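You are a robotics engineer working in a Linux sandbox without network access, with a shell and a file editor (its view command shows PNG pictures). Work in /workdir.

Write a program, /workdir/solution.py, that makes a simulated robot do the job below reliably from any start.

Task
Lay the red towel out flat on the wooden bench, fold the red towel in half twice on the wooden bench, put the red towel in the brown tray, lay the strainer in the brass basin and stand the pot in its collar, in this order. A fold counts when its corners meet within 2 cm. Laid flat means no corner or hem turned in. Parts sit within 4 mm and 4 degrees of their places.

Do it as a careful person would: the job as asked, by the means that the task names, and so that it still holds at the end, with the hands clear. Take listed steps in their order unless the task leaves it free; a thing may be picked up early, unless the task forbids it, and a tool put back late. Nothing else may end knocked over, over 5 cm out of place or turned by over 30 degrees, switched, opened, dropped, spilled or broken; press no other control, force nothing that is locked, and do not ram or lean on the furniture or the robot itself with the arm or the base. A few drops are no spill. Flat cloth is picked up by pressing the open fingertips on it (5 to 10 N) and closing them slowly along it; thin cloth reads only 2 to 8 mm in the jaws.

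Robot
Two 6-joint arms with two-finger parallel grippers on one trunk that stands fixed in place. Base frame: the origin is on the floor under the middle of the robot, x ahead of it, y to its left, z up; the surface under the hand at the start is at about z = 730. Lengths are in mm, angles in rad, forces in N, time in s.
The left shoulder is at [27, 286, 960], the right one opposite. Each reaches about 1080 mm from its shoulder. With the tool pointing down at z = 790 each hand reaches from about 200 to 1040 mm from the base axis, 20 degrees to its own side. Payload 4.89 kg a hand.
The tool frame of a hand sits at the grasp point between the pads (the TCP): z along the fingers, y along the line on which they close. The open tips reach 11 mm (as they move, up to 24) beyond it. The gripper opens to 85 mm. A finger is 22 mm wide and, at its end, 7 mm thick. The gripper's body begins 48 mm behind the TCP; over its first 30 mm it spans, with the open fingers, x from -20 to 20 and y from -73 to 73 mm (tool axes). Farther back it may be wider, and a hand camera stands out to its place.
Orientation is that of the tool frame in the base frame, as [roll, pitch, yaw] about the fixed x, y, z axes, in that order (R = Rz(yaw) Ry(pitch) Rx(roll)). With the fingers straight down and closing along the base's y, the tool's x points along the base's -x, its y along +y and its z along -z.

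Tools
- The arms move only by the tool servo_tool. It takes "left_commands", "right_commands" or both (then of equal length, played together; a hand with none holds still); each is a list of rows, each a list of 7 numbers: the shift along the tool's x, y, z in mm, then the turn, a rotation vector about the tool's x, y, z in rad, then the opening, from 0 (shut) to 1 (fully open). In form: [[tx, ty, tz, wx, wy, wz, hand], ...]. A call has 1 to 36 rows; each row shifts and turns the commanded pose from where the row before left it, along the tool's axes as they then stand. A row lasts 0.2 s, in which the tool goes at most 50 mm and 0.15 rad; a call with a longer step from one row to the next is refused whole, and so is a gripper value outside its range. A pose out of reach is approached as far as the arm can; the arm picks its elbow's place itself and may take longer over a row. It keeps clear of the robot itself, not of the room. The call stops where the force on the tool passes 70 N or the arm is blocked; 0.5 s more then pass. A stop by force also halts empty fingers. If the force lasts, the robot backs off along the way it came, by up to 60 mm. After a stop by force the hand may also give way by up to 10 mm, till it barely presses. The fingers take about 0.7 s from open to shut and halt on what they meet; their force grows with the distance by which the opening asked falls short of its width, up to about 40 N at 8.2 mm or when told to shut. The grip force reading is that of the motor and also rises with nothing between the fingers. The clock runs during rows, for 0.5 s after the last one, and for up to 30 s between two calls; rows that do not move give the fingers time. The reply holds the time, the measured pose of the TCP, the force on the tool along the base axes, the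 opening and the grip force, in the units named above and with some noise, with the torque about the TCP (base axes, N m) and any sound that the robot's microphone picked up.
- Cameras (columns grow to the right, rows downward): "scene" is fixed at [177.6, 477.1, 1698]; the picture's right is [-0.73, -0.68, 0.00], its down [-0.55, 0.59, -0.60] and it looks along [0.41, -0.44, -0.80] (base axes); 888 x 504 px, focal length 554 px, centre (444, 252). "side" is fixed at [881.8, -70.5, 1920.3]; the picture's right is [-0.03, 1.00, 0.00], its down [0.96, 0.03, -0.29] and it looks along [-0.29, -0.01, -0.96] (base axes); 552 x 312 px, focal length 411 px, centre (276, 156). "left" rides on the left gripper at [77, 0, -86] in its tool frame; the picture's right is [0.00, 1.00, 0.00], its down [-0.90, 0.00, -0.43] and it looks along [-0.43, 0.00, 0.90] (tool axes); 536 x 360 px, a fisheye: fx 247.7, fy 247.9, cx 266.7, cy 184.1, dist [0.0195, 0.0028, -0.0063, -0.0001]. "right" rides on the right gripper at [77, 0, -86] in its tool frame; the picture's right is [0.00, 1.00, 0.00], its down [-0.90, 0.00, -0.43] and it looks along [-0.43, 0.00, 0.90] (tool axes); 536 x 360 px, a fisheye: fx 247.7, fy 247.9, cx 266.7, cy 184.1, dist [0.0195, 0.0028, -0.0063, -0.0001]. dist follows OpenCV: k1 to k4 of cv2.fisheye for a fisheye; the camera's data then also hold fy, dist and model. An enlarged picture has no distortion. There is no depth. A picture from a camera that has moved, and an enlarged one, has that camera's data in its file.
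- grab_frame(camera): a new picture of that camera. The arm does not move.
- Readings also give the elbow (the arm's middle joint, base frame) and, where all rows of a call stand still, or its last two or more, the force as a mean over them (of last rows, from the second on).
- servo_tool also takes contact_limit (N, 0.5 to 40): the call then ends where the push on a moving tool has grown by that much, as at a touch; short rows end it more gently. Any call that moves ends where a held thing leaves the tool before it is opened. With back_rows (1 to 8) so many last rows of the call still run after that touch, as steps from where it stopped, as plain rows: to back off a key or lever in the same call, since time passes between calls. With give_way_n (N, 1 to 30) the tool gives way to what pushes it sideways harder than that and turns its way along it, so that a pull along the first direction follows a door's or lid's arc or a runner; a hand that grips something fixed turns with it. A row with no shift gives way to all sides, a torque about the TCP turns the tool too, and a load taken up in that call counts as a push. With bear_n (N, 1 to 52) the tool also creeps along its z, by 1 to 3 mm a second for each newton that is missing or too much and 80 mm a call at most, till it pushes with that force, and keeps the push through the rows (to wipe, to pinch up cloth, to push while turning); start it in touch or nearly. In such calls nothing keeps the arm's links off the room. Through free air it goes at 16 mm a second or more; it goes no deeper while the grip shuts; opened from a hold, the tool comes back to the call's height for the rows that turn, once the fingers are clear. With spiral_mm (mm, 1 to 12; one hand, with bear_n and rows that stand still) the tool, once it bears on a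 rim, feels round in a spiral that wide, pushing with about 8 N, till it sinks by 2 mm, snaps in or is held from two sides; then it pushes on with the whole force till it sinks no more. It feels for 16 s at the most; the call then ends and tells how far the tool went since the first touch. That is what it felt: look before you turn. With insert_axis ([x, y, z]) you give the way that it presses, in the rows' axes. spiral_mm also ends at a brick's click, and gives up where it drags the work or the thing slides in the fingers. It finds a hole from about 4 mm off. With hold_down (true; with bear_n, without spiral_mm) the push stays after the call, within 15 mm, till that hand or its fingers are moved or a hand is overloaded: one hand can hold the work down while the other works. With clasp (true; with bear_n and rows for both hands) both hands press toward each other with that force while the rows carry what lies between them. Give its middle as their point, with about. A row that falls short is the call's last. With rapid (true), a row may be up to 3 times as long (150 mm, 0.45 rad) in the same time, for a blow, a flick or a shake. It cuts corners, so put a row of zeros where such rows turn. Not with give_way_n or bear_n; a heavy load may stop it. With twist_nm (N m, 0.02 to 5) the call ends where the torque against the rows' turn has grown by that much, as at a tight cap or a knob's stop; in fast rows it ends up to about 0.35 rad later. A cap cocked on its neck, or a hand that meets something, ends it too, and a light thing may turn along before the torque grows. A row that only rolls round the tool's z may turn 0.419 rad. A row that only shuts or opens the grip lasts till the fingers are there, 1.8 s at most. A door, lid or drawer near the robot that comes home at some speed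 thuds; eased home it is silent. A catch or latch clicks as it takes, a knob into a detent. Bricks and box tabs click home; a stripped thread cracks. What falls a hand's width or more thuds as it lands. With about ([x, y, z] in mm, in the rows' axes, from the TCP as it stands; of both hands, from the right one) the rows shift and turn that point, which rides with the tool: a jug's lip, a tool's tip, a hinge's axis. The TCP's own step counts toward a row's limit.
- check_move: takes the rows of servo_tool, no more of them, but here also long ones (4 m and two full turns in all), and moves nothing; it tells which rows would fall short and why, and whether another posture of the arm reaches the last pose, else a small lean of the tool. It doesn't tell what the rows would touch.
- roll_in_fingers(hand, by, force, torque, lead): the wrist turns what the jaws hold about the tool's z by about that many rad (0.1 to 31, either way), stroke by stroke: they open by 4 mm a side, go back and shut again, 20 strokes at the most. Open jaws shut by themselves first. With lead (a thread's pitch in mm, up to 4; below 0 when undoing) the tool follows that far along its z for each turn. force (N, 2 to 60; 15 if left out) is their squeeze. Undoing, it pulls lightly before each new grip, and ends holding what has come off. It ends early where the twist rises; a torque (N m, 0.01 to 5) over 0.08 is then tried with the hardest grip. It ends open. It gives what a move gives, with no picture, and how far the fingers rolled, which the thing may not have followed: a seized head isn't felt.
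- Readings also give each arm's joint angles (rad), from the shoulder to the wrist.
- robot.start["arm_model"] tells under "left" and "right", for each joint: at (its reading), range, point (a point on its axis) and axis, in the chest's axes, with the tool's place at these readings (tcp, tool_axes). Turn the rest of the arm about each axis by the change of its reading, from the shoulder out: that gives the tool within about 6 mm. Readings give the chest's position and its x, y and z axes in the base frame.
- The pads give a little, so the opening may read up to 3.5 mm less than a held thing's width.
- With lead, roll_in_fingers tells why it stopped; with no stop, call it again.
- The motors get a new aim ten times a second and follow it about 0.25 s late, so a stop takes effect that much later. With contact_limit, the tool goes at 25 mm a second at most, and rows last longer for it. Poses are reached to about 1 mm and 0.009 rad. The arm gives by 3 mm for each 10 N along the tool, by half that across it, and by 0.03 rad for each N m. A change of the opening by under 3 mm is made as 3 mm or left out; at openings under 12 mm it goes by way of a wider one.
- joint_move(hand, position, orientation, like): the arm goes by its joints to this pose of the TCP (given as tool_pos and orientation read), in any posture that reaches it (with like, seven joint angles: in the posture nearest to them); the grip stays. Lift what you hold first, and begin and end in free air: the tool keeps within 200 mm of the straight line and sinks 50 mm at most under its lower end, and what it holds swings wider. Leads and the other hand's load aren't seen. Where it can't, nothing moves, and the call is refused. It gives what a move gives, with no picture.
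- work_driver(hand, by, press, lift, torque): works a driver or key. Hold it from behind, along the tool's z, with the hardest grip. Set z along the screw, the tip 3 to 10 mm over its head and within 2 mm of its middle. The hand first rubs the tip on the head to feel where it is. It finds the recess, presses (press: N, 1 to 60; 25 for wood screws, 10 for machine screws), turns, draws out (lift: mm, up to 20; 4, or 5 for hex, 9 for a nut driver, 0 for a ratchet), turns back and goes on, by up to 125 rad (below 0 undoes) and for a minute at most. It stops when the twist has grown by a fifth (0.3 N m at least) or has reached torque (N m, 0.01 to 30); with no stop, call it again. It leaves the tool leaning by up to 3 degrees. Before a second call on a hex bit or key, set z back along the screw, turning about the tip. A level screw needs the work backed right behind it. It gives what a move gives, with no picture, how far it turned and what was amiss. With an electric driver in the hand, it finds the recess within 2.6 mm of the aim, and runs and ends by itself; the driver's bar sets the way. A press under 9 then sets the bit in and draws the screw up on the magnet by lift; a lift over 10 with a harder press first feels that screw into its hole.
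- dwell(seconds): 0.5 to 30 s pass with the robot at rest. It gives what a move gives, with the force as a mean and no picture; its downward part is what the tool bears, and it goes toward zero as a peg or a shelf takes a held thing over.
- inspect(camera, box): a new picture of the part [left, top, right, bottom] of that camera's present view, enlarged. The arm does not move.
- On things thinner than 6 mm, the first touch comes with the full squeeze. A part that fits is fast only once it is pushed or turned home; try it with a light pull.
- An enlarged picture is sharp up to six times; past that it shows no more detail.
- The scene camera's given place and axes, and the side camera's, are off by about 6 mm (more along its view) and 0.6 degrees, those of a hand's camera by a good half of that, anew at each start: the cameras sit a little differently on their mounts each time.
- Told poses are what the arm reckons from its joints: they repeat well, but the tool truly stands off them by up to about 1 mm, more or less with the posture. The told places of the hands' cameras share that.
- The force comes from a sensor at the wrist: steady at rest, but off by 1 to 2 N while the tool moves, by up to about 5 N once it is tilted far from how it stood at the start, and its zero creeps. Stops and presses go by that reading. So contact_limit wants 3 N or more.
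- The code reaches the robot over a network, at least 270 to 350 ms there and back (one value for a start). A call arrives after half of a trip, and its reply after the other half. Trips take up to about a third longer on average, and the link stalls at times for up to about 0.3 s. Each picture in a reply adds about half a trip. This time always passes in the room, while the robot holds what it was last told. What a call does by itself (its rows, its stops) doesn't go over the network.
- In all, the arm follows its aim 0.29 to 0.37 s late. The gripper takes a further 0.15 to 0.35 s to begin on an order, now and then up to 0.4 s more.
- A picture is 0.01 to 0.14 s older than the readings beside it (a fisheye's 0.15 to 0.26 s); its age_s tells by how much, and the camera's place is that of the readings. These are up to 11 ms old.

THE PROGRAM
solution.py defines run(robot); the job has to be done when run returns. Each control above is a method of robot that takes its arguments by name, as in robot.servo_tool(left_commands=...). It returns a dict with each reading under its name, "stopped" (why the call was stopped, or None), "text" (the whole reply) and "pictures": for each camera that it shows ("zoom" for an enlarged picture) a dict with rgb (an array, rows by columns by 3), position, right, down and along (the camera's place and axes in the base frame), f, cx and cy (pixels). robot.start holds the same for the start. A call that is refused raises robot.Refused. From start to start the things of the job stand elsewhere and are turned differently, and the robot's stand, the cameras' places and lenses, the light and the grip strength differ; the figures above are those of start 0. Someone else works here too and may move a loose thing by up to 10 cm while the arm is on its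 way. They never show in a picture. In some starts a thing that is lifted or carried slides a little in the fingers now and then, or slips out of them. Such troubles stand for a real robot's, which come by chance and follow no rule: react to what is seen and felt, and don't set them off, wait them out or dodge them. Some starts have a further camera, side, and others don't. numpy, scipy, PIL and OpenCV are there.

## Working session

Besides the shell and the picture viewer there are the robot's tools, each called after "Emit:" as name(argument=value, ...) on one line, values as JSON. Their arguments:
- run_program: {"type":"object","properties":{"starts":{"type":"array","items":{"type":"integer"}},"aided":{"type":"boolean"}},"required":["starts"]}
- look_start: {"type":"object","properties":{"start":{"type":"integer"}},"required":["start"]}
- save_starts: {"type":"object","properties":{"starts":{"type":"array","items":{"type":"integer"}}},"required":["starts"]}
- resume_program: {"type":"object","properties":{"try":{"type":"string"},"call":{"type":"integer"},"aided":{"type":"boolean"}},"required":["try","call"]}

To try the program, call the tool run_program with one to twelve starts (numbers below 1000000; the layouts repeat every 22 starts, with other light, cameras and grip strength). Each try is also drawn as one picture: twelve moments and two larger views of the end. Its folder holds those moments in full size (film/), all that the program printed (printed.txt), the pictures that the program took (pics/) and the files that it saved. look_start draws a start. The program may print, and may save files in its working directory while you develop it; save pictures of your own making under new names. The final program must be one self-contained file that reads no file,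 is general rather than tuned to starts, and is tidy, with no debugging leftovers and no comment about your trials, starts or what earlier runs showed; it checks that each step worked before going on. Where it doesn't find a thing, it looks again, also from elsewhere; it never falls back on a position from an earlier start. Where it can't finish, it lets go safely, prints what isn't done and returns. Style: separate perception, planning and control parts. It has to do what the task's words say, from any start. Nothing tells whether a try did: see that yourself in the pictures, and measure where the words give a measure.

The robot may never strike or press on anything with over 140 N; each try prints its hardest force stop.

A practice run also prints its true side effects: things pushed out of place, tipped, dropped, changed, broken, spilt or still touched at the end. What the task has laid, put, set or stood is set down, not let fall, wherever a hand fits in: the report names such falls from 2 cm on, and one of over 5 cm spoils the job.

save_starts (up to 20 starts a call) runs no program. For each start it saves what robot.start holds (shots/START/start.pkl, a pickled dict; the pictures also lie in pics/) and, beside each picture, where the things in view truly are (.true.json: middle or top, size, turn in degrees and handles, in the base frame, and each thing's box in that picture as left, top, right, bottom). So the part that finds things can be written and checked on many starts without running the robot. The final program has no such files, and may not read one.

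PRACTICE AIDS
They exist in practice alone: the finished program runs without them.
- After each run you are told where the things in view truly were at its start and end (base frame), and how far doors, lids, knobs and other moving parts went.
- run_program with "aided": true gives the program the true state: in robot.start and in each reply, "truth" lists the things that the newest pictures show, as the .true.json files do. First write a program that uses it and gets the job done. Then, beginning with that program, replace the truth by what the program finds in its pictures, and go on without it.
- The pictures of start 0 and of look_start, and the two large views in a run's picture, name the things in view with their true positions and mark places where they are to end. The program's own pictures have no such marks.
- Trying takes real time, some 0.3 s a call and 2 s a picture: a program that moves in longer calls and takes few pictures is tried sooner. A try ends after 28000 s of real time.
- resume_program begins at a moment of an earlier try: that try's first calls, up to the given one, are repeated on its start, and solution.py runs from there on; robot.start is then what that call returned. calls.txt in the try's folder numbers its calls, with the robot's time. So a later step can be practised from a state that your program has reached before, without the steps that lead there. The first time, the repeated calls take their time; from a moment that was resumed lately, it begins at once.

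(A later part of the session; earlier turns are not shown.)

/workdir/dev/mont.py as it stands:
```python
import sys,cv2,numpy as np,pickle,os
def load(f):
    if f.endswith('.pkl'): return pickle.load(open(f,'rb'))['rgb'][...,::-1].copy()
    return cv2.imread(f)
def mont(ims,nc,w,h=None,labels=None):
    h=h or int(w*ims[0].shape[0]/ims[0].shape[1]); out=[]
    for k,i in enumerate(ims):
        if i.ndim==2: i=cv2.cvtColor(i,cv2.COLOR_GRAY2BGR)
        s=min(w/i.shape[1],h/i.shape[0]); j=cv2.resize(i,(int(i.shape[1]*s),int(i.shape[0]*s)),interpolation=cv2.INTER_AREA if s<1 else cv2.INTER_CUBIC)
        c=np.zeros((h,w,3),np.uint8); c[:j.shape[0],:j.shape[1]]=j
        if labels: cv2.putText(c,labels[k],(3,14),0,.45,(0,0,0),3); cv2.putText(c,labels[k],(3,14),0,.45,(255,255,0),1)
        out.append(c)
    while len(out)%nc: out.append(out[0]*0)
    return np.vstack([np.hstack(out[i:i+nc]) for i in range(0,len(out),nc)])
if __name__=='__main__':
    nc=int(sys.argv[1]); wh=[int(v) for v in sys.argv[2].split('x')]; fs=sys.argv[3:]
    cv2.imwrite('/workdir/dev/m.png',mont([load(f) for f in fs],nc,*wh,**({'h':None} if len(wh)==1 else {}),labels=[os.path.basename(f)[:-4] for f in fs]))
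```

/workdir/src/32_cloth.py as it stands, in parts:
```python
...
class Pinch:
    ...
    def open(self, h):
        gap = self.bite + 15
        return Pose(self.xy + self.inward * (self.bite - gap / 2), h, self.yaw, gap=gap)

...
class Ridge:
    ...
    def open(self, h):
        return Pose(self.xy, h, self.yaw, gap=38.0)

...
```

Emit:
run_program(starts=[300,301,302,303,304,305,306,307,308,309,310,311], aided=false)

```text
start 300: the program ran to its end; ended at 946 s after 316 calls; force stops 0; side effects: gamchha on the floor; picture: runs/129_start300/film.png
truly, at the start (base frame, mm): red towel middle [494.0, 95.0, 750.0], its own corners [[559.0, -6.0, 731.0], [466.0, 112.0, 731.0], [401.0, 51.0, 731.0], [600.0, 108.0, 731.0]], 23% lying open; wooden bench top [628.0, -320.0, 730.0], turned 90.0 degrees; towel tray top [362.0, -573.0, 735.0], turned -93.0 degrees; brass basin middle [592.0, -478.0, 755.0], turned -89.0 degrees; brass strainer middle [586.0, -686.0, 744.0], turned 93.0 degrees; brass water pot middle [744.0, -608.0, 783.0], turned 32.0 degrees; brown tray middle [362.0, -573.0, 741.0], turned -93.0 degrees; reed mat middle [642.0, -561.0, 732.0], turned -89.0 degrees
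truly, at the end (base frame, mm): red towel middle [483.0, 299.0, 16.0], its own corners [[439.0, 327.0, 42.0], [508.0, 371.0, 20.0], [654.0, 183.0, 1.0], [350.0, 257.0, 1.0]], 32% lying open; wooden bench top [628.0, -320.0, 730.0], turned 90.0 degrees; towel tray top [362.0, -573.0, 735.0], turned -93.0 degrees; brass basin middle [592.0, -478.0, 755.0], turned -89.0 degrees; brass strainer middle [586.0, -686.0, 744.0], turned 93.0 degrees; brass water pot middle [744.0, -608.0, 783.0], turned 32.0 degrees; brown tray middle [362.0, -573.0, 741.0], turned -93.0 degrees; reed mat middle [642.0, -561.0, 732.0], turned -89.0 degrees
Stopped: not in sight: the towel. Not done: folding the towel and putting it in the tray; laying the strainer in the basin; standing the pot in its collar.

start 301: the program ran to its end; ended at 1851 s after 516 calls; force stops 0; side effects: none; picture: runs/129_start301/film.png
truly, at the start (base frame, mm): red towel middle [558.0, 185.0, 751.0], its own corners [[650.0, 109.0, 731.0], [524.0, 192.0, 731.0], [489.0, 122.0, 731.0], [639.0, 245.0, 731.0]], 21% lying open; wooden bench top [678.0, -270.0, 730.0], turned 90.0 degrees; towel tray top [400.0, -504.0, 735.0], turned -87.0 degrees; brass basin middle [630.0, -437.0, 755.0], turned -90.0 degrees; brass strainer middle [658.0, -650.0, 744.0], turned -84.0 degrees; brass water pot middle [814.0, -541.0, 782.0], turned -27.0 degrees; reed mat middle [678.0, -521.0, 732.0], turned -90.0 degrees; brown tray middle [400.0, -504.0, 741.0], turned -87.0 degrees
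truly, at the end (base frame, mm): red towel middle [397.0, -503.0, 739.0], its own corners [[323.0, -409.0, 736.0], [324.0, -409.0, 752.0], [323.0, -412.0, 759.0], [335.0, -422.0, 743.0]], 25% lying open; wooden bench top [678.0, -270.0, 730.0], turned 90.0 degrees; towel tray top [400.0, -504.0, 735.0], turned -87.0 degrees; brass basin middle [630.0, -437.0, 755.0], turned -90.0 degrees; brass strainer middle [629.0, -437.0, 776.0], turned -84.0 degrees; brass water pot middle [629.0, -436.0, 818.0], turned -27.0 degrees; brown tray middle [400.0, -504.0, 741.0], turned -87.0 degrees; reed mat middle [678.0, -521.0, 732.0], turned -90.0 degrees

start 302: the program ran to its end; ended at 601 s after 203 calls; force stops 0; side effects: none; picture: runs/129_start302/film.png
truly, at the start (base frame, mm): red towel middle [547.0, 225.0, 752.0], its own corners [[645.0, 166.0, 731.0], [518.0, 240.0, 732.0], [498.0, 157.0, 731.0], [614.0, 306.0, 731.0]], 21% lying open; wooden bench top [678.0, -170.0, 730.0], turned 90.0 degrees; towel tray top [419.0, -445.0, 735.0], turned -88.0 degrees; brass basin middle [645.0, -373.0, 755.0], turned 0.0 degrees; brass strainer middle [640.0, -529.0, 744.0], turned -92.0 degrees; brass water pot middle [828.0, -474.0, 782.0], turned 23.0 degrees; brown tray middle [419.0, -445.0, 741.0], turned -88.0 degrees
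truly, at the end (base frame, mm): red towel middle [413.0, -445.0, 738.0], its own corners [[340.0, -346.0, 742.0], [343.0, -351.0, 749.0], [341.0, -352.0, 751.0], [339.0, -347.0, 740.0]], 26% lying open; wooden bench top [678.0, -170.0, 730.0], turned 90.0 degrees; towel tray top [419.0, -446.0, 735.0], turned -88.0 degrees; brass basin middle [645.0, -373.0, 755.0], turned 0.0 degrees; brass strainer middle [644.0, -373.0, 776.0], turned -92.0 degrees; brass water pot middle [644.0, -373.0, 818.0], turned 22.0 degrees; brown tray middle [419.0, -446.0, 741.0], turned -88.0 degrees; reed mat middle [694.0, -443.0, 732.0], turned -92.0 degrees

start 303: the program ran to its end; ended at 920 s after 283 calls; force stops 0; side effects: none; picture: runs/129_start303/film.png
truly, at the start (base frame, mm): red towel middle [575.0, 161.0, 752.0], its own corners [[683.0, 120.0, 731.0], [543.0, 159.0, 731.0], [535.0, 87.0, 732.0], [632.0, 246.0, 731.0]], 21% lying open; wooden bench top [728.0, -270.0, 730.0], turned 90.0 degrees; towel tray top [453.0, -531.0, 735.0], turned -88.0 degrees; brass basin middle [701.0, -401.0, 755.0], turned -178.0 degrees; brass strainer middle [707.0, -705.0, 744.0], turned 91.0 degrees; brass water pot middle [872.0, -617.0, 781.0], turned 106.0 degrees; brown tray middle [453.0, -531.0, 741.0], turned -88.0 degrees
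truly, at the end (base frame, mm): red towel middle [452.0, -526.0, 739.0], its own corners [[378.0, -431.0, 752.0], [378.0, -428.0, 739.0], [379.0, -427.0, 741.0], [381.0, -429.0, 745.0]], 26% lying open; wooden bench top [728.0, -270.0, 730.0], turned 90.0 degrees; towel tray top [453.0, -532.0, 735.0], turned -88.0 degrees; brass basin middle [701.0, -401.0, 755.0], turned -178.0 degrees; brass strainer middle [701.0, -401.0, 776.0], turned 91.0 degrees; brass water pot middle [702.0, -401.0, 818.0], turned 106.0 degrees; brown tray middle [453.0, -532.0, 741.0], turned -88.0 degrees; reed mat middle [733.0, -535.0, 732.0], turned -89.0 degrees

start 304: the program ran to its end; ended at 956 s after 278 calls; force stops 0; side effects: none; picture: runs/129_start304/film.png
truly, at the start (base frame, mm): red towel middle [496.0, 198.0, 754.0], its own corners [[599.0, 140.0, 731.0], [468.0, 207.0, 732.0], [451.0, 131.0, 732.0], [572.0, 269.0, 731.0]], 22% lying open; wooden bench top [628.0, -270.0, 730.0], turned 90.0 degrees; towel tray top [374.0, -524.0, 735.0], turned -92.0 degrees; brass basin middle [606.0, -479.0, 755.0], turned -90.0 degrees; brass strainer middle [604.0, -651.0, 744.0], turned -90.0 degrees; brass water pot middle [742.0, -665.0, 783.0], turned -44.0 degrees; brown tray middle [374.0, -524.0, 741.0], turned -92.0 degrees; reed mat middle [654.0, -563.0, 732.0], turned -90.0 degrees
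truly, at the end (base frame, mm): red towel middle [370.0, -513.0, 739.0], its own corners [[304.0, -410.0, 747.0], [303.0, -413.0, 741.0], [304.0, -412.0, 742.0], [306.0, -406.0, 743.0]], 26% lying open; wooden bench top [628.0, -270.0, 730.0], turned 90.0 degrees; towel tray top [374.0, -524.0, 735.0], turned -92.0 degrees; brass basin middle [606.0, -479.0, 755.0], turned -90.0 degrees; brass strainer middle [606.0, -479.0, 776.0], turned -90.0 degrees; brass water pot middle [605.0, -478.0, 818.0], turned -44.0 degrees; brown tray middle [374.0, -524.0, 741.0], turned -92.0 degrees; reed mat middle [654.0, -563.0, 732.0], turned -90.0 degrees

start 305: the program ran to its end; ended at 899 s after 276 calls; force stops 0; side effects: none; picture: runs/129_start305/film.png
truly, at the start (base frame, mm): red towel middle [622.0, 61.0, 751.0], its own corners [[717.0, 0.0, 731.0], [591.0, 72.0, 732.0], [570.0, -6.0, 731.0], [693.0, 124.0, 731.0]], 21% lying open; wooden bench top [678.0, -370.0, 730.0], turned 90.0 degrees; towel tray top [391.0, -663.0, 735.0], turned -91.0 degrees; brass basin middle [657.0, -512.0, 755.0], turned 160.0 degrees; brass strainer middle [628.0, -723.0, 744.0], turned -90.0 degrees; brass water pot middle [787.0, -681.0, 783.0], turned 135.0 degrees; brown tray middle [391.0, -663.0, 741.0], turned -91.0 degrees; reed mat middle [678.0, -635.0, 732.0], turned -90.0 degrees
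truly, at the end (base frame, mm): red towel middle [388.0, -653.0, 739.0], its own corners [[322.0, -553.0, 736.0], [317.0, -559.0, 750.0], [318.0, -549.0, 748.0], [324.0, -556.0, 738.0]], 27% lying open; wooden bench top [678.0, -370.0, 730.0], turned 90.0 degrees; towel tray top [391.0, -663.0, 735.0], turned -91.0 degrees; brass basin middle [657.0, -512.0, 755.0], turned 160.0 degrees; brass strainer middle [657.0, -512.0, 776.0], turned -91.0 degrees; brass water pot middle [656.0, -512.0, 818.0], turned 135.0 degrees; reed mat middle [678.0, -635.0, 732.0], turned -90.0 degrees; brown tray middle [391.0, -663.0, 741.0], turned -91.0 degrees

start 306: the program ran to its end; ended at 650 s after 208 calls; force stops 0; side effects: none; picture: runs/129_start306/film.png
truly, at the start (base frame, mm): red towel middle [521.0, 123.0, 751.0], its own corners [[622.0, 66.0, 731.0], [481.0, 127.0, 731.0], [477.0, 63.0, 731.0], [583.0, 198.0, 731.0]], 21% lying open; wooden bench top [628.0, -320.0, 730.0], turned 90.0 degrees; towel tray top [371.0, -543.0, 735.0], turned -87.0 degrees; brass basin middle [591.0, -486.0, 755.0], turned -89.0 degrees; brass strainer middle [617.0, -677.0, 744.0], turned 72.0 degrees; brass water pot middle [779.0, -635.0, 782.0], turned 47.0 degrees; reed mat middle [641.0, -568.0, 732.0], turned -89.0 degrees; brown tray middle [371.0, -543.0, 741.0], turned -87.0 degrees
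truly, at the end (base frame, mm): red towel middle [368.0, -545.0, 738.0], its own corners [[297.0, -445.0, 740.0], [298.0, -446.0, 750.0], [294.0, -452.0, 747.0], [297.0, -446.0, 739.0]], 26% lying open; wooden bench top [628.0, -320.0, 730.0], turned 90.0 degrees; towel tray top [371.0, -543.0, 735.0], turned -87.0 degrees; brass basin middle [591.0, -486.0, 755.0], turned -89.0 degrees; brass strainer middle [591.0, -485.0, 776.0], turned 72.0 degrees; brass water pot middle [590.0, -484.0, 818.0], turned 46.0 degrees; brown tray middle [371.0, -543.0, 741.0], turned -87.0 degrees; reed mat middle [641.0, -568.0, 732.0], turned -89.0 degrees

start 307: the program ran to its end; ended at 541 s after 192 calls; force stops 0; side effects: none; picture: runs/129_start307/film.png
truly, at the start (base frame, mm): red towel middle [590.0, 204.0, 751.0], its own corners [[687.0, 139.0, 731.0], [545.0, 211.0, 731.0], [516.0, 136.0, 731.0], [652.0, 273.0, 731.0]], 21% lying open; wooden bench top [728.0, -220.0, 730.0], turned 90.0 degrees; towel tray top [448.0, -450.0, 735.0], turned -87.0 degrees; brass basin middle [703.0, -419.0, 755.0], turned -90.0 degrees; brass strainer middle [717.0, -656.0, 744.0], turned 79.0 degrees; brass water pot middle [860.0, -576.0, 783.0], turned 98.0 degrees; brown tray middle [448.0, -450.0, 741.0], turned -87.0 degrees
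truly, at the end (base frame, mm): red towel middle [447.0, -443.0, 738.0], its own corners [[367.0, -349.0, 738.0], [375.0, -349.0, 740.0], [373.0, -352.0, 754.0], [367.0, -350.0, 736.0]], 26% lying open; wooden bench top [728.0, -220.0, 730.0], turned 90.0 degrees; towel tray top [448.0, -450.0, 735.0], turned -87.0 degrees; brass basin middle [703.0, -419.0, 755.0], turned -90.0 degrees; brass strainer middle [702.0, -420.0, 776.0], turned 79.0 degrees; brass water pot middle [703.0, -419.0, 818.0], turned 99.0 degrees; brown tray middle [448.0, -450.0, 741.0], turned -87.0 degrees; reed mat middle [751.0, -504.0, 732.0], turned -90.0 degrees

start 308: the program ran to its end; ended at 840 s after 257 calls; force stops 0; side effects: none; picture: runs/129_start308/film.png
truly, at the start (base frame, mm): red towel middle [654.0, 334.0, 752.0], its own corners [[706.0, 233.0, 731.0], [629.0, 354.0, 731.0], [566.0, 313.0, 731.0], [742.0, 354.0, 731.0]], 20% lying open; wooden bench top [728.0, -120.0, 730.0], turned 90.0 degrees; towel tray top [451.0, -402.0, 735.0], turned -88.0 degrees; brass basin middle [680.0, -301.0, 755.0], turned -90.0 degrees; brass strainer middle [707.0, -528.0, 744.0], turned 36.0 degrees; brass water pot middle [827.0, -356.0, 783.0], turned 158.0 degrees; reed mat middle [728.0, -385.0, 732.0], turned -90.0 degrees; brown tray middle [451.0, -402.0, 741.0], turned -88.0 degrees
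truly, at the end (base frame, mm): red towel middle [446.0, -396.0, 739.0], its own corners [[371.0, -302.0, 749.0], [372.0, -303.0, 742.0], [372.0, -300.0, 746.0], [372.0, -300.0, 749.0]], 26% lying open; wooden bench top [728.0, -120.0, 730.0], turned 90.0 degrees; towel tray top [451.0, -402.0, 735.0], turned -88.0 degrees; brass basin middle [680.0, -301.0, 755.0], turned -90.0 degrees; brass strainer middle [680.0, -300.0, 776.0], turned 36.0 degrees; brass water pot middle [680.0, -299.0, 818.0], turned 158.0 degrees; brown tray middle [451.0, -402.0, 741.0], turned -88.0 degrees; reed mat middle [728.0, -385.0, 732.0], turned -90.0 degrees

start 309: the program ran to its end; ended at 1429 s after 432 calls; force stops 0; side effects: none; picture: runs/129_start309/film.png
truly, at the start (base frame, mm): red towel middle [614.0, 176.0, 750.0], its own corners [[720.0, 119.0, 731.0], [576.0, 183.0, 731.0], [566.0, 117.0, 733.0], [693.0, 232.0, 731.0]], 21% lying open; wooden bench top [728.0, -270.0, 730.0], turned 90.0 degrees; towel tray top [455.0, -458.0, 735.0], turned -96.0 degrees; brass basin middle [698.0, -500.0, 755.0], turned -78.0 degrees; brass strainer middle [824.0, -709.0, 744.0], turned -58.0 degrees; brass water pot middle [838.0, -556.0, 783.0], turned -78.0 degrees; brown tray middle [455.0, -458.0, 741.0], turned -96.0 degrees; reed mat middle [763.0, -572.0, 732.0], turned -78.0 degrees
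truly, at the end (base frame, mm): red towel middle [448.0, -460.0, 739.0], its own corners [[373.0, -372.0, 740.0], [391.0, -355.0, 736.0], [390.0, -354.0, 745.0], [390.0, -352.0, 747.0]], 26% lying open; wooden bench top [728.0, -270.0, 730.0], turned 90.0 degrees; towel tray top [455.0, -458.0, 735.0], turned -96.0 degrees; brass basin middle [698.0, -500.0, 755.0], turned -78.0 degrees; brass strainer middle [698.0, -500.0, 776.0], turned -58.0 degrees; brass water pot middle [697.0, -499.0, 818.0], turned -79.0 degrees; brown tray middle [455.0, -458.0, 741.0], turned -96.0 degrees; reed mat middle [763.0, -572.0, 732.0], turned -78.0 degrees

start 310: the program ran to its end; ended at 566 s after 191 calls; force stops 0; side effects: none; picture: runs/129_start310/film.png
truly, at the start (base frame, mm): red towel middle [581.0, 140.0, 752.0], its own corners [[664.0, 48.0, 731.0], [549.0, 151.0, 733.0], [505.0, 90.0, 731.0], [643.0, 190.0, 731.0]], 20% lying open; wooden bench top [678.0, -270.0, 730.0], turned 90.0 degrees; towel tray top [416.0, -580.0, 735.0], turned -85.0 degrees; brass basin middle [656.0, -464.0, 755.0], turned -90.0 degrees; brass strainer middle [655.0, -636.0, 744.0], turned -90.0 degrees; brass water pot middle [812.0, -636.0, 783.0], turned -158.0 degrees; brown tray middle [416.0, -580.0, 741.0], turned -85.0 degrees; reed mat middle [705.0, -548.0, 732.0], turned -90.0 degrees
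truly, at the end (base frame, mm): red towel middle [413.0, -579.0, 738.0], its own corners [[333.0, -491.0, 750.0], [332.0, -487.0, 736.0], [333.0, -487.0, 742.0], [335.0, -489.0, 749.0]], 26% lying open; wooden bench top [678.0, -270.0, 730.0], turned 90.0 degrees; towel tray top [416.0, -580.0, 735.0], turned -85.0 degrees; brass basin middle [656.0, -464.0, 755.0], turned -90.0 degrees; brass strainer middle [656.0, -464.0, 776.0], turned -90.0 degrees; brass water pot middle [655.0, -463.0, 818.0], turned -158.0 degrees; reed mat middle [705.0, -548.0, 732.0], turned -90.0 degrees; brown tray middle [416.0, -580.0, 741.0], turned -85.0 degrees

start 311: the program ran to its end; ended at 634 s after 218 calls; force stops 0; side effects: none; picture: runs/129_start311/film.png
truly, at the start (base frame, mm): red towel middle [549.0, 148.0, 754.0], its own corners [[661.0, 100.0, 731.0], [511.0, 152.0, 732.0], [493.0, 77.0, 731.0], [600.0, 225.0, 731.0]], 20% lying open; wooden bench top [678.0, -270.0, 730.0], turned 90.0 degrees; towel tray top [409.0, -522.0, 735.0], turned -92.0 degrees; brass basin middle [643.0, -453.0, 755.0], turned -80.0 degrees; brass strainer middle [671.0, -623.0, 744.0], turned -80.0 degrees; brass water pot middle [804.0, -518.0, 783.0], turned -36.0 degrees; reed mat middle [705.0, -527.0, 732.0], turned -80.0 degrees; brown tray middle [409.0, -522.0, 741.0], turned -92.0 degrees
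truly, at the end (base frame, mm): red towel middle [406.0, -514.0, 739.0], its own corners [[348.0, -411.0, 750.0], [345.0, -407.0, 739.0], [346.0, -406.0, 741.0], [350.0, -408.0, 750.0]], 26% lying open; wooden bench top [678.0, -270.0, 730.0], turned 90.0 degrees; towel tray top [409.0, -522.0, 735.0], turned -92.0 degrees; brass basin middle [643.0, -453.0, 755.0], turned -80.0 degrees; brass strainer middle [641.0, -453.0, 776.0], turned -80.0 degrees; brass water pot middle [641.0, -454.0, 818.0], turned -36.0 degrees; brown tray middle [409.0, -522.0, 741.0], turned -92.0 degrees; reed mat middle [705.0, -527.0, 732.0], turned -80.0 degrees
```

```bash
cd /workdir; cp solution.py solution_129.py; ls runs/129_start300; ls runs/129_start300/pics | head -20; ls runs/129_start300/pics | wc -l; head -c 1500 runs/129_start300/calls.txt; echo; tail -60 runs/129_start300/calls.txt | cut -c1-200; cat dev/src.py; cat dev/raw.py; cat dev/top.py
```

```text
calls.txt
film
film.png
pics
printed.txt
solution.py
000_left.json
000_left.png
000_right.json
000_right.png
000_scene.json
000_scene.png
000_side.json
000_side.png
002_left.json
002_left.png
005_right.json
005_right.png
007_right.json
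007_right.png
010_right.json
010_right.png
013_right.json
013_right.png
016_zoom.json
016_zoom.png
222
1 2.7 s servo_tool
2 3.1 s grab_frame
3 5.5 s servo_tool
4 5.9 s grab_frame
5 8.6 s servo_tool
6 8.9 s grab_frame
7 14.6 s servo_tool
8 15.0 s grab_frame
9 23.3 s servo_tool
10 23.6 s grab_frame
11 29.8 s servo_tool
12 30.2 s inspect
13 34.7 s servo_tool
14 35.0 s inspect
15 41.9 s servo_tool
16 42.3 s inspect
17 46.7 s servo_tool
18 47.0 s inspect
19 50.8 s servo_tool
20 53.0 s servo_tool
21 57.1 s servo_tool
22 65.3 s servo_tool
23 67.3 s servo_tool
24 69.5 s servo_tool
25 72.6 s servo_tool
26 73.0 s inspect
27 78.6 s servo_tool
28 80.8 s servo_tool
29 84.9 s servo_tool
30 86.3 s servo_tool
31 89.9 s servo_tool
32 93.1 s servo_tool
33 101.4 s servo_tool
34 105.6 s servo_tool
35 107.6 s servo_tool
36 112.1 s servo_tool
37 112.5 s inspect
38 116.9 s servo_tool
39 119.2 s servo_tool
40 122.6 s servo_tool
41 130.8 s servo_tool
42 133.4 s servo_tool
43 135.4 s servo_tool
44 138.6 s servo_tool
45 139.0 s inspect
46 144.6 s servo_tool
47 146.8 s servo_tool
48 150.9 s servo_tool
49 152.3 s servo_tool
50 157.1 s servo_tool
51 161.9 s servo_tool
52 170.2 s servo_tool
53 174.4 s servo_tool
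54 176.4 s servo_tool
55 182.0 s servo_tool
56 182.4 s inspect
57 187.9 s servo_tool
58 190.2 s servo_tool
59 194.2 s servo_tool
60 195.7 s servo_tool
61 200.7 s servo_tool
62 203.7 s servo_tool
63 212.1 s servo_tool
64 215.9 s servo_tool
65 217.9 s servo_tool
66 223.7 s servo_tool
67 224.0 s inspect
68 230.3 s servo_tool
69 232.5 s servo_tool
70 236.6 s servo_tool
71 238.0 s servo_tool
72 243.9 s s
257 848.8 s servo_tool
258 849.2 s grab_frame
259 851.9 s servo_tool
260 852.2 s grab_frame
261 854.3 s dwell
262 857.5 s servo_tool
263 857.9 s inspect
264 860.9 s servo_tool
265 861.3 s grab_frame
266 863.7 s servo_tool
267 864.1 s grab_frame
268 866.7 s servo_tool
269 867.1 s grab_frame
270 869.2 s dwell
271 872.4 s servo_tool
272 872.7 s inspect
273 876.0 s servo_tool
274 876.3 s grab_frame
275 878.7 s servo_tool
276 879.1 s grab_frame
277 881.7 s servo_tool
278 882.1 s grab_frame
279 884.2 s dwell
280 887.4 s servo_tool
281 887.8 s inspect
282 890.7 s servo_tool
283 891.1 s grab_frame
284 893.5 s servo_tool
285 893.9 s grab_frame
286 896.5 s servo_tool
287 896.9 s grab_frame
288 898.9 s dwell
289 902.1 s servo_tool
290 902.5 s inspect
291 905.5 s servo_tool
292 905.8 s grab_frame
293 908.4 s servo_tool
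294 908.7 s grab_frame
295 911.4 s servo_tool
296 911.8 s grab_frame
297 913.8 s dwell
298 917.0 s servo_tool
299 917.4 s inspect
300 920.4 s servo_tool
301 920.8 s grab_frame
302 923.2 s servo_tool
303 923.5 s grab_frame
304 926.2 s servo_tool
305 926.6 s grab_frame
306 928.6 s dwell
307 931.9 s servo_tool
308 932.2 s inspect
309 935.2 s servo_tool
310 935.5 s grab_frame
311 938.0 s servo_tool
312 938.3 s grab_frame
313 941.0 s servo_tool
314 941.3 s grab_frame
315 943.4 s dwell
316 945.5 s servo_tool
import glob,pickle,sys
for _f in sorted(glob.glob('/workdir/src/*.py')): exec(open(_f).read())
def load(f):
    """picture with mount and finger mask, bench, tray (truth)"""
    p=pickle.load(open(f,'rb')); T=p['truth']; s=p['state']
    hand=min(HANDS,key=lambda h:dist(s[h+'_tool_pos'],p['position']))
    class R: start=s
    pose=Arms(R).pose(hand)
    q=dict(remounted(p,T['mount'][hand]),clear=clear_of_fingers(p,pose),hand=hand,pose=pose)
    bx,by,_=T['wooden bench']['top']; bench=Bench([bx,by]-BENCH_SIZE/2,[bx,by]+BENCH_SIZE/2)
    t=T.get('brown tray'); tray=t and Tray(np.array(t['centre'][:2]),np.radians(t['yaw']+90))
    return q,bench,tray
import sys,pickle,cv2,os
sys.path.insert(0,'/workdir/dev')
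from mont import mont
fs=sys.argv[3:]
cv2.imwrite('/workdir/dev/m.png',mont([pickle.load(open(f,'rb'))['rgb'][...,::-1].copy() for f in fs],int(sys.argv[1]),int(sys.argv[2]),labels=[f.split('/')[-2][:3]+f.split('/')[-2][9:]+' '+os.path.basename(f)[1:-4] for f in fs]))
# top.py cols hx hy scale files : top-down maps round the towel with true corners
exec(open('/workdir/dev/src.py').read())
sys.path.insert(0,'/workdir/dev'); from mont import mont
nc,hx,hy,k=map(float,sys.argv[1:5]); ims=[]; fs=sys.argv[5:]
for f in fs:
    q,bench,tray=load(f); T=q['truth']['red towel']; c=np.array(T['centre'][:2]); v=Map(q,c-[hx,hy],c+[hx,hy],1/k,8); im=v.rgb[...,::-1].copy()
    for K in T['own_corners']:
        xy=K[:2]+(K[:2]-v.eye[:2])*(K[2]-738)/(v.eye[2]-K[2]); cv2.circle(im,tuple(((xy-v.low)*k)[::-1].astype(int).tolist()),2,(255,255,0),-1)
    ims.append(im)
cv2.imwrite('/workdir/dev/m.png',mont(ims,int(nc),ims[0].shape[1],labels=[f.split('/')[-2][9:]+' '+f.split('/')[-1][1:-4] for f in fs]))
```

View /workdir/runs/129_start300/film.png

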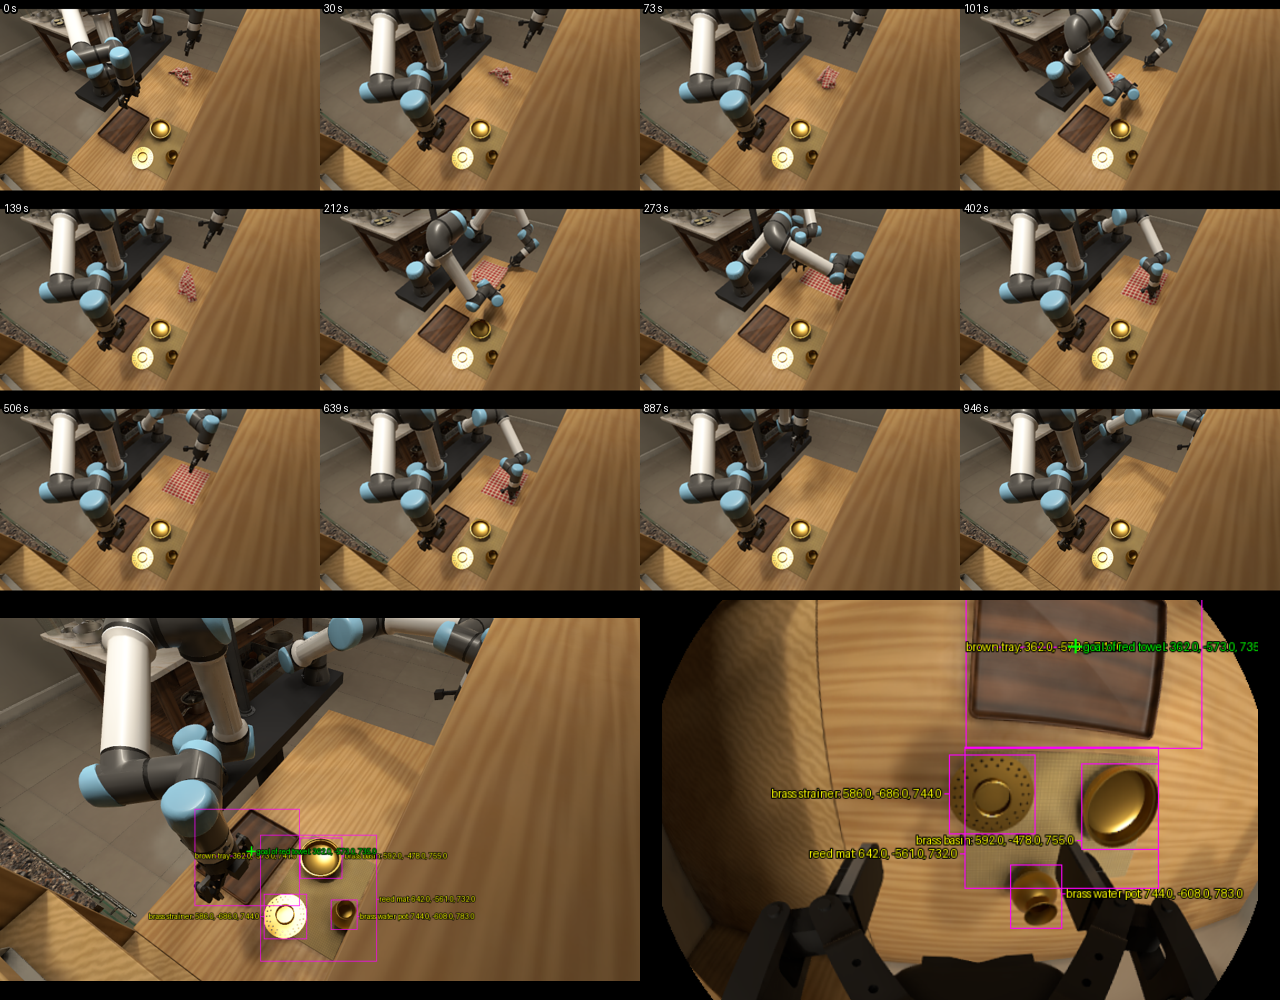

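```bash
cd /workdir; cat > dev/pz.py <<'E'
# pz.py run cols size from to [kind]: montage of the program's pictures
import sys,glob,cv2,os
sys.path.insert(0,'/workdir/dev'); from mont import mont
d,nc,sz,a,b=sys.argv[1],*map(int,sys.argv[2:6])
T={int(l.split()[0]):l.split()[1] for l in open(d+'/calls.txt')}
fs=[f for f in sorted(glob.glob(d+'/pics/*.png')) if a<=int(os.path.basename(f)[:3])<=b]
cv2.imwrite('/workdir/dev/'+(sys.argv[6] if len(sys.argv)>6 else 'm')+'.png',mont([cv2.imread(f) for f in fs],nc,sz,labels=[os.path.basename(f)[:5]+' '+T.get(int(os.path.basename(f)[:3]),'') for f in fs]))
E
python3 dev/pz.py runs/129_start300 10 195 18 236; python3 dev/pz.py runs/129_start309 10 195 215 400 m2; cat runs/129_start300/pics/016_zoom.json; cat src/42_eyes.py src/44_scene.py; sed -n 1,148p src/22_towel.py; sed -n 195,240p runs/129_start300/calls.txt | tr '\n' ';'
```

```text
{"position": [580.3, 36.0, 1231.6], "right": [0.0006, 1.0, -0.0003], "down": [0.9495, -0.0005, 0.3138], "along": [0.3138, -0.0005, -0.9495], "f": 314.3, "cx": 268.3, "cy": 388.2, "age_s": 0.23}class Eyes:
    """The hand cameras. mount holds how far each sits off its told place: a shift, then a turn."""

    def __init__(self, robot, arms):
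        self.robot, self.arms = robot, arms
        self.mount = {hand: np.zeros(6) for hand in HANDS}
        self.first = {hand: (robot.start['pictures'][hand], arms.pose(hand)) for hand in HANDS}

    def finished(self, hand, picture):
        return dict(remounted(picture, self.mount[hand]), clear=clear_of_fingers(picture, self.arms.pose(hand)))

    def shift(self, hand, by):
        """Correct the camera's place by this much in the base frame, as the hand now stands."""
        picture, then = self.first[hand]
        axes = np.array([picture['right'], picture['down'], picture['along']])
        if np.linalg.norm(by) < 18:
            self.mount[hand][:3] += axes @ then.axes() @ self.arms.pose(hand).axes().T @ [*by, 0]

    def frame(self, hand):
        return self.finished(hand, self.robot.grab_frame(camera=hand)['pictures'][hand])

    def close_up(self, hand, points):
        """An enlarged picture that takes in these points."""
        (picture, then), now = self.first[hand], self.arms.pose(hand)
        pixels = project(picture, then.tcp() + (points - now.tcp()) @ now.axes() @ then.axes().T)
        size = np.array(picture['rgb'].shape[1::-1])
        low = np.clip(pixels.min(0), [60, 0], size - [120, 60])
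        high = np.clip(pixels.max(0), low + 60, size - [60, 0])
        reply = self.robot.inspect(camera=hand, box=[int(v) for v in (*low, *high)])
        return self.finished(hand, reply['pictures']['zoom'])


class Scene:
    """Where the bench, the tray and the brass parts were last seen."""

    def __init__(self, arms, eyes):
        self.arms, self.eyes = arms, eyes
        self.bench, self.tray, self.parts = None, None, {}

    def search(self, hand, poses, finders):
        """Look from one pose after another, till each of the finders has found its thing."""
        found = dict.fromkeys(finders)
        for pose in poses:
            self.arms.go({hand: pose})
            picture = self.eyes.frame(hand)
            found = {name: found[name] or finder(picture) for name, finder in finders.items()}
            if all(found.values()):
                return found
        raise Trouble('not in sight: the ' + ', the '.join(name for name in found if not found[name]))

    def over_bench(self, *places):
        return [eye_pose(self.bench.low + place[:2], 400, place[2]) for place in places]

    def find_bench(self):
        poses = [eye_pose(np.array(xy), 480, lean=-0.3) for xy in ((430, 330), (380, 120), (520, 540))]
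        self.bench = self.arms.bench = self.search('left', poses, {'bench': find_bench})['bench']

    def find_tray(self, *poses):
        poses = poses or self.over_bench((140, 370, 0), (250, 500, 0), (260, 300, -1))
        self.tray = self.search('right', poses, {'tray': partial(find_tray, bench=self.bench)})['tray']
        return self.tray

    def find_towel(self):
        poses = self.over_bench((300, 1020, 0), (300, 760, 0), (520, 950, 0))
        return self.search('left', poses, {'towel': partial(find_towel, bench=self.bench, tray=self.tray, res=2.0)})['towel']

    def find_parts(self, *parts):
        poses = self.over_bench((380, 350, 0), (470, 330, -1.3), (300, 480, 0), (480, 560, -1.3))
        finders = {part.name: partial(spot_part, bench=self.bench, part=part) for part in parts}
        self.parts.update(self.search('right', poses, finders))

    def survey(self):
        self.find_bench()
        self.find_parts(BASIN, STRAINER, POT)
        self.find_tray()
        first, second = (self.find_tray(eye_pose(self.tray.xy, 450, yaw)) for yaw in (-np.pi / 2, np.pi / 2))
        self.eyes.shift('right', (first.xy - second.xy) / 2)
        self.tray = replace(second, xy=(first.xy + second.xy) / 2)

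    def clearance(self, xy):
        return np.min([thing.clearance(xy) for thing in (self.tray, *self.parts.values())], 0)

    def room(self, xy):
        """The room for a pinch at this place. It may come closer to the bench's edge than to a thing."""
        return min(self.clearance(xy), xy[0] - self.bench.low[0] + 25)


# ---------------------------------------------------------------------------
# Perception: the towel
# ---------------------------------------------------------------------------

def towel_mask(view, bench, tray):
    """The red checks and the pale stripes round them, or None where there are none."""
    light, red, yellow = view.wood()
    checks = view.morph(view.seen & (view.red > red + 0.42) & (view.yellow < yellow - 0.17), cv2.MORPH_OPEN, 2)
    stripes = view.morph(checks, cv2.MORPH_CLOSE, 12) & ~checks
    if checks.sum() * view.res ** 2 < 1000 or not stripes.any():
        return None
    unlike_wood = yellow - view.yellow + 0.3 * np.maximum(view.red - red - 0.1, 0)
    mask = (unlike_wood > 0.6 * np.median(unlike_wood[stripes])) & view.seen
    # Glare on the bench and the tray's floor are pale too, but less pink, and the floor is darker than the cloth by it.
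    glow, pink = view.light + view.red - light - red, view.red - view.yellow - red + yellow
    cloth_glow = view.blur(glow * checks, 20) / (view.blur(checks, 20) + 1e-6)
    by_pink = view.morph(view.morph(pink > 0.18, cv2.MORPH_CLOSE, 8), cv2.MORPH_DILATE, 3)
    off_wood = (tray.clearance(view.xy) < 5) | (view.xy[..., 0] < bench.low[0] + 8)
    mask &= np.where(off_wood, (glow > cloth_glow - 0.14) | (pink > 0.33), (glow > -1.2) & by_pink)
    mask = checks | (mask & view.morph(checks, cv2.MORPH_DILATE, 24))
    mask = view.morph(view.morph(mask, cv2.MORPH_OPEN, 1), cv2.MORPH_CLOSE, 3)
    labels, count = ndimage.label(view.morph(ndimage.binary_fill_holes(mask), cv2.MORPH_OPEN, 2))
    return labels == 1 + np.argmax(ndimage.sum(checks, labels, range(1, count + 1)))


@dataclass(eq=False)
class Tip:
    """A point of the outline that juts out. hems: how well each of its sides follows the weave."""
    index: int
    xy: np.ndarray
    sides: np.ndarray
    hems: np.ndarray

    @property
    def inward(self):
        return unit(self.sides.sum(0))

    @property
    def angle(self):
        return float(np.arccos(np.clip(self.sides[0] @ self.sides[1], -1, 1)))

    @property
    def cornerness(self):
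        return float(self.hems.mean() * np.exp(-((self.angle - np.pi / 2) / 0.45) ** 2))


class Towel:
    """The towel as seen from above. The outline has a point for each mm."""

    def __init__(self, view, mask):
        self.view, self.mask = view, mask
        self.share = mask.sum() * view.res ** 2 / (LONG * SHORT)
        self.middle = view.xy[mask].mean(0)
        self.whole = not (mask & ~ndimage.binary_erosion(view.seen, iterations=3, border_value=1)).any()
        rings = cv2.findContours(mask.astype(np.uint8), cv2.RETR_EXTERNAL, cv2.CHAIN_APPROX_NONE)[0]
        ring = ndimage.gaussian_filter1d(view.place(max(rings, key=len)[:, 0, ::-1]), 1.5, axis=0, mode='wrap')
        ring = np.vstack([ring, ring[:1]])
        run = np.r_[0, np.cumsum(np.linalg.norm(np.diff(ring, axis=0), axis=1))]
        self.outline = np.stack([np.interp(np.arange(0, run[-1]), run, axis) for axis in ring.T], 1)
        along_x, along_y = np.gradient(view.red)
        slope = (along_x + 1j * along_y) * view.morph(mask, cv2.MORPH_ERODE, 3)
        self.contrast = np.abs(slope) ** 2
        self.weave = self.contrast * np.exp(4j * np.angle(slope))
        self.tips = self.find_tips()

    def follows_weave(self, points, way):
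        """1 where the checks at these points run along way or across it, -1 where on the bias."""
        weave = self.view.sample(self.weave, points).sum() / (self.view.sample(self.contrast, points).sum() + 1e-9)
        return float((weave * np.exp(-4j * heading(way))).real)

    def axes(self):
        """The two ways in which the checks run, the one nearer to x first."""
        return direction(np.angle(self.weave.sum()) / 4 + np.array([0, np.pi / 2]))

    def size(self):
        return np.ptp(np.percentile(self.outline @ self.axes().T, [4, 96], axis=0), axis=0)

    def diagonals(self):
        """The ways out to the four corners of an oblong outline."""
        return unit(np.array(list(product((-1, 1), repeat=2))) @ self.axes())

    def corners(self):
        reach = self.diagonals() @ self.outline.T
        weights = np.exp(2 * (reach - reach.max(-1, keepdims=True)))
        return weights @ self.outline / weights.sum(-1, keepdims=True)

    def ends(self, xy, way):
        """Where the line through xy along way enters the outline, and where it leaves it."""
        near = self.outline[abs((self.outline - xy) @ perp(way)) < 25]
        beyond = (near - self.middle) @ way > 0
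        if min(beyond.sum(), (~beyond).sum()) < 30:
            raise Trouble('the towel does not lie where it was laid')
        return [xy + way * np.median((side - xy) @ way) for side in (near[~beyond], near[beyond])]

    def find_tips(self):
        ring = self.outline @ [1, 1j]
        bend = np.mean([np.angle((np.roll(ring, -k) - ring) * np.conj(ring - np.roll(ring, k))) for k in (12, 28)], 0)
        tips = []
        for index in np.flatnonzero((bend == ndimage.maximum_filter1d(bend, 41, mode='wrap')) & (bend > 0.5)):
            sides, hems = [], []
            for sign in (-1, 1):
                points = self.outline[(index + sign * np.arange(5, 40)) % len(ring)]
                way = unit(points[-8:].mean(0) - points[:8].mean(0))
                sides.append(way)
                hems.append(self.follows_weave(points[:, None] + np.outer(np.arange(4, 18), sign * perp(way)), way))
            tips.append(Tip(index, self.outline[index], np.array(sides), np.array(hems)))
        return tips


class Checks:
    """The grid of checks that fits the towel's upper face; it may bend like a polynomial of this degree."""
    PITCH = 33.5

    def __init__(self, towel, degree):
        self.towel, view = towel, towel.view
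        self.xy, self.red, body, self.inner = (layer[::3, ::3] for layer in (
            view.xy, view.red, *(view.morph(towel.mask, cv2.MORPH_ERODE, rim) for rim in (3, 1 + 7 * degree))))
        self.counts, self.strength = map(np.array, zip(*(self.count(way, degree) for way in towel.axes())))
        redness = np.cos(2 * np.pi * self.counts).min(0)
        checks, stripes = body & (redness > 0.45), body & (redness < -0.45)
        is_red = self.red > (np.median(self.red[checks]) + np.percentile(self.red[stripes], 70)) / 2
        self.sure, self.amiss = checks | stripes, (checks & ~is_red) | (stripes & is_red)

    def count(self, way, degree):
        """The running number of checks along way, and how strongly the picture shows them."""
        inner, turn = self.inner, 2j * np.pi
        red = (self.red - self.red[inner].mean()) * inner
        x, y = np.moveaxis((self.xy - self.towel.middle) / 200, -1, 0)
        warps = np.stack([x ** i * y ** j for i in range(degree + 1) for j in range(degree + 1 - i)][1:], -1)
        count = self.xy @ way / self.PITCH
        wave = ndimage.gaussian_filter(red * np.exp(-turn * count), 5) * inner
        steps = np.concatenate([(np.roll(wave, 1, axis) * wave.conj())[inner] for axis in (0, 1)])
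        terms = np.concatenate([(np.roll(warps, 1, axis) - warps)[inner] for axis in (0, 1)])
        fit = np.linalg.lstsq(terms * abs(steps)[:, None], np.angle(steps) * abs(steps), rcond=None)[0]
        count += warps @ fit / (2 * np.pi)
        wave = red * np.exp(-turn * count)
        ripple = np.angle(ndimage.gaussian_filter(wave, 7) / wave.sum()) if degree > 1 else 0
        return count + (np.angle(wave.sum()) + ripple) / (2 * np.pi), abs(wave.sum()) / abs(red).sum()

    def at(self, xy):
        view = self.towel.view
        return np.array([view.sample(counts, view.low + (xy - view.low) / 3) for counts in self.counts])

    def disorder(self, xy=(0, 0), radius=np.inf):
        """The share of the face, within radius of xy, that breaks the grid: another layer shows there."""
        near = np.linalg.norm(self.xy - xy, axis=-1) < radius
        return self.amiss[near].sum() / (self.sure[near].sum() + 1)

195 657.1 s inspect;196 657.9 s inspect;197 658.6 s inspect;198 659.4 s inspect;199 663.5 s servo_tool;200 663.9 s inspect;201 664.7 s inspect;202 665.5 s inspect;203 666.3 s inspect;204 672.0 s servo_tool;205 674.2 s servo_tool;206 678.6 s servo_tool;207 680.0 s servo_tool;208 688.5 s servo_tool;209 693.3 s servo_tool;210 695.3 s servo_tool;211 699.5 s servo_tool;212 699.8 s inspect;213 709.0 s servo_tool;214 717.2 s servo_tool;215 725.4 s servo_tool;216 727.9 s servo_tool;217 730.9 s servo_tool;218 731.3 s inspect;219 734.3 s servo_tool;220 734.6 s inspect;221 735.4 s inspect;222 736.3 s inspect;223 737.1 s inspect;224 740.3 s servo_tool;225 740.7 s inspect;226 741.5 s inspect;227 742.3 s inspect;228 743.2 s inspect;229 745.6 s servo_tool;230 745.9 s grab_frame;231 753.0 s servo_tool;232 755.2 s servo_tool;233 763.8 s servo_tool;234 772.1 s servo_tool;235 776.5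 s servo_tool;236 778.5 s servo_tool;237 782.8 s servo_tool;238 783.2 s inspect;239 792.0 s servo_tool;240 800.0 s servo_tool;
```

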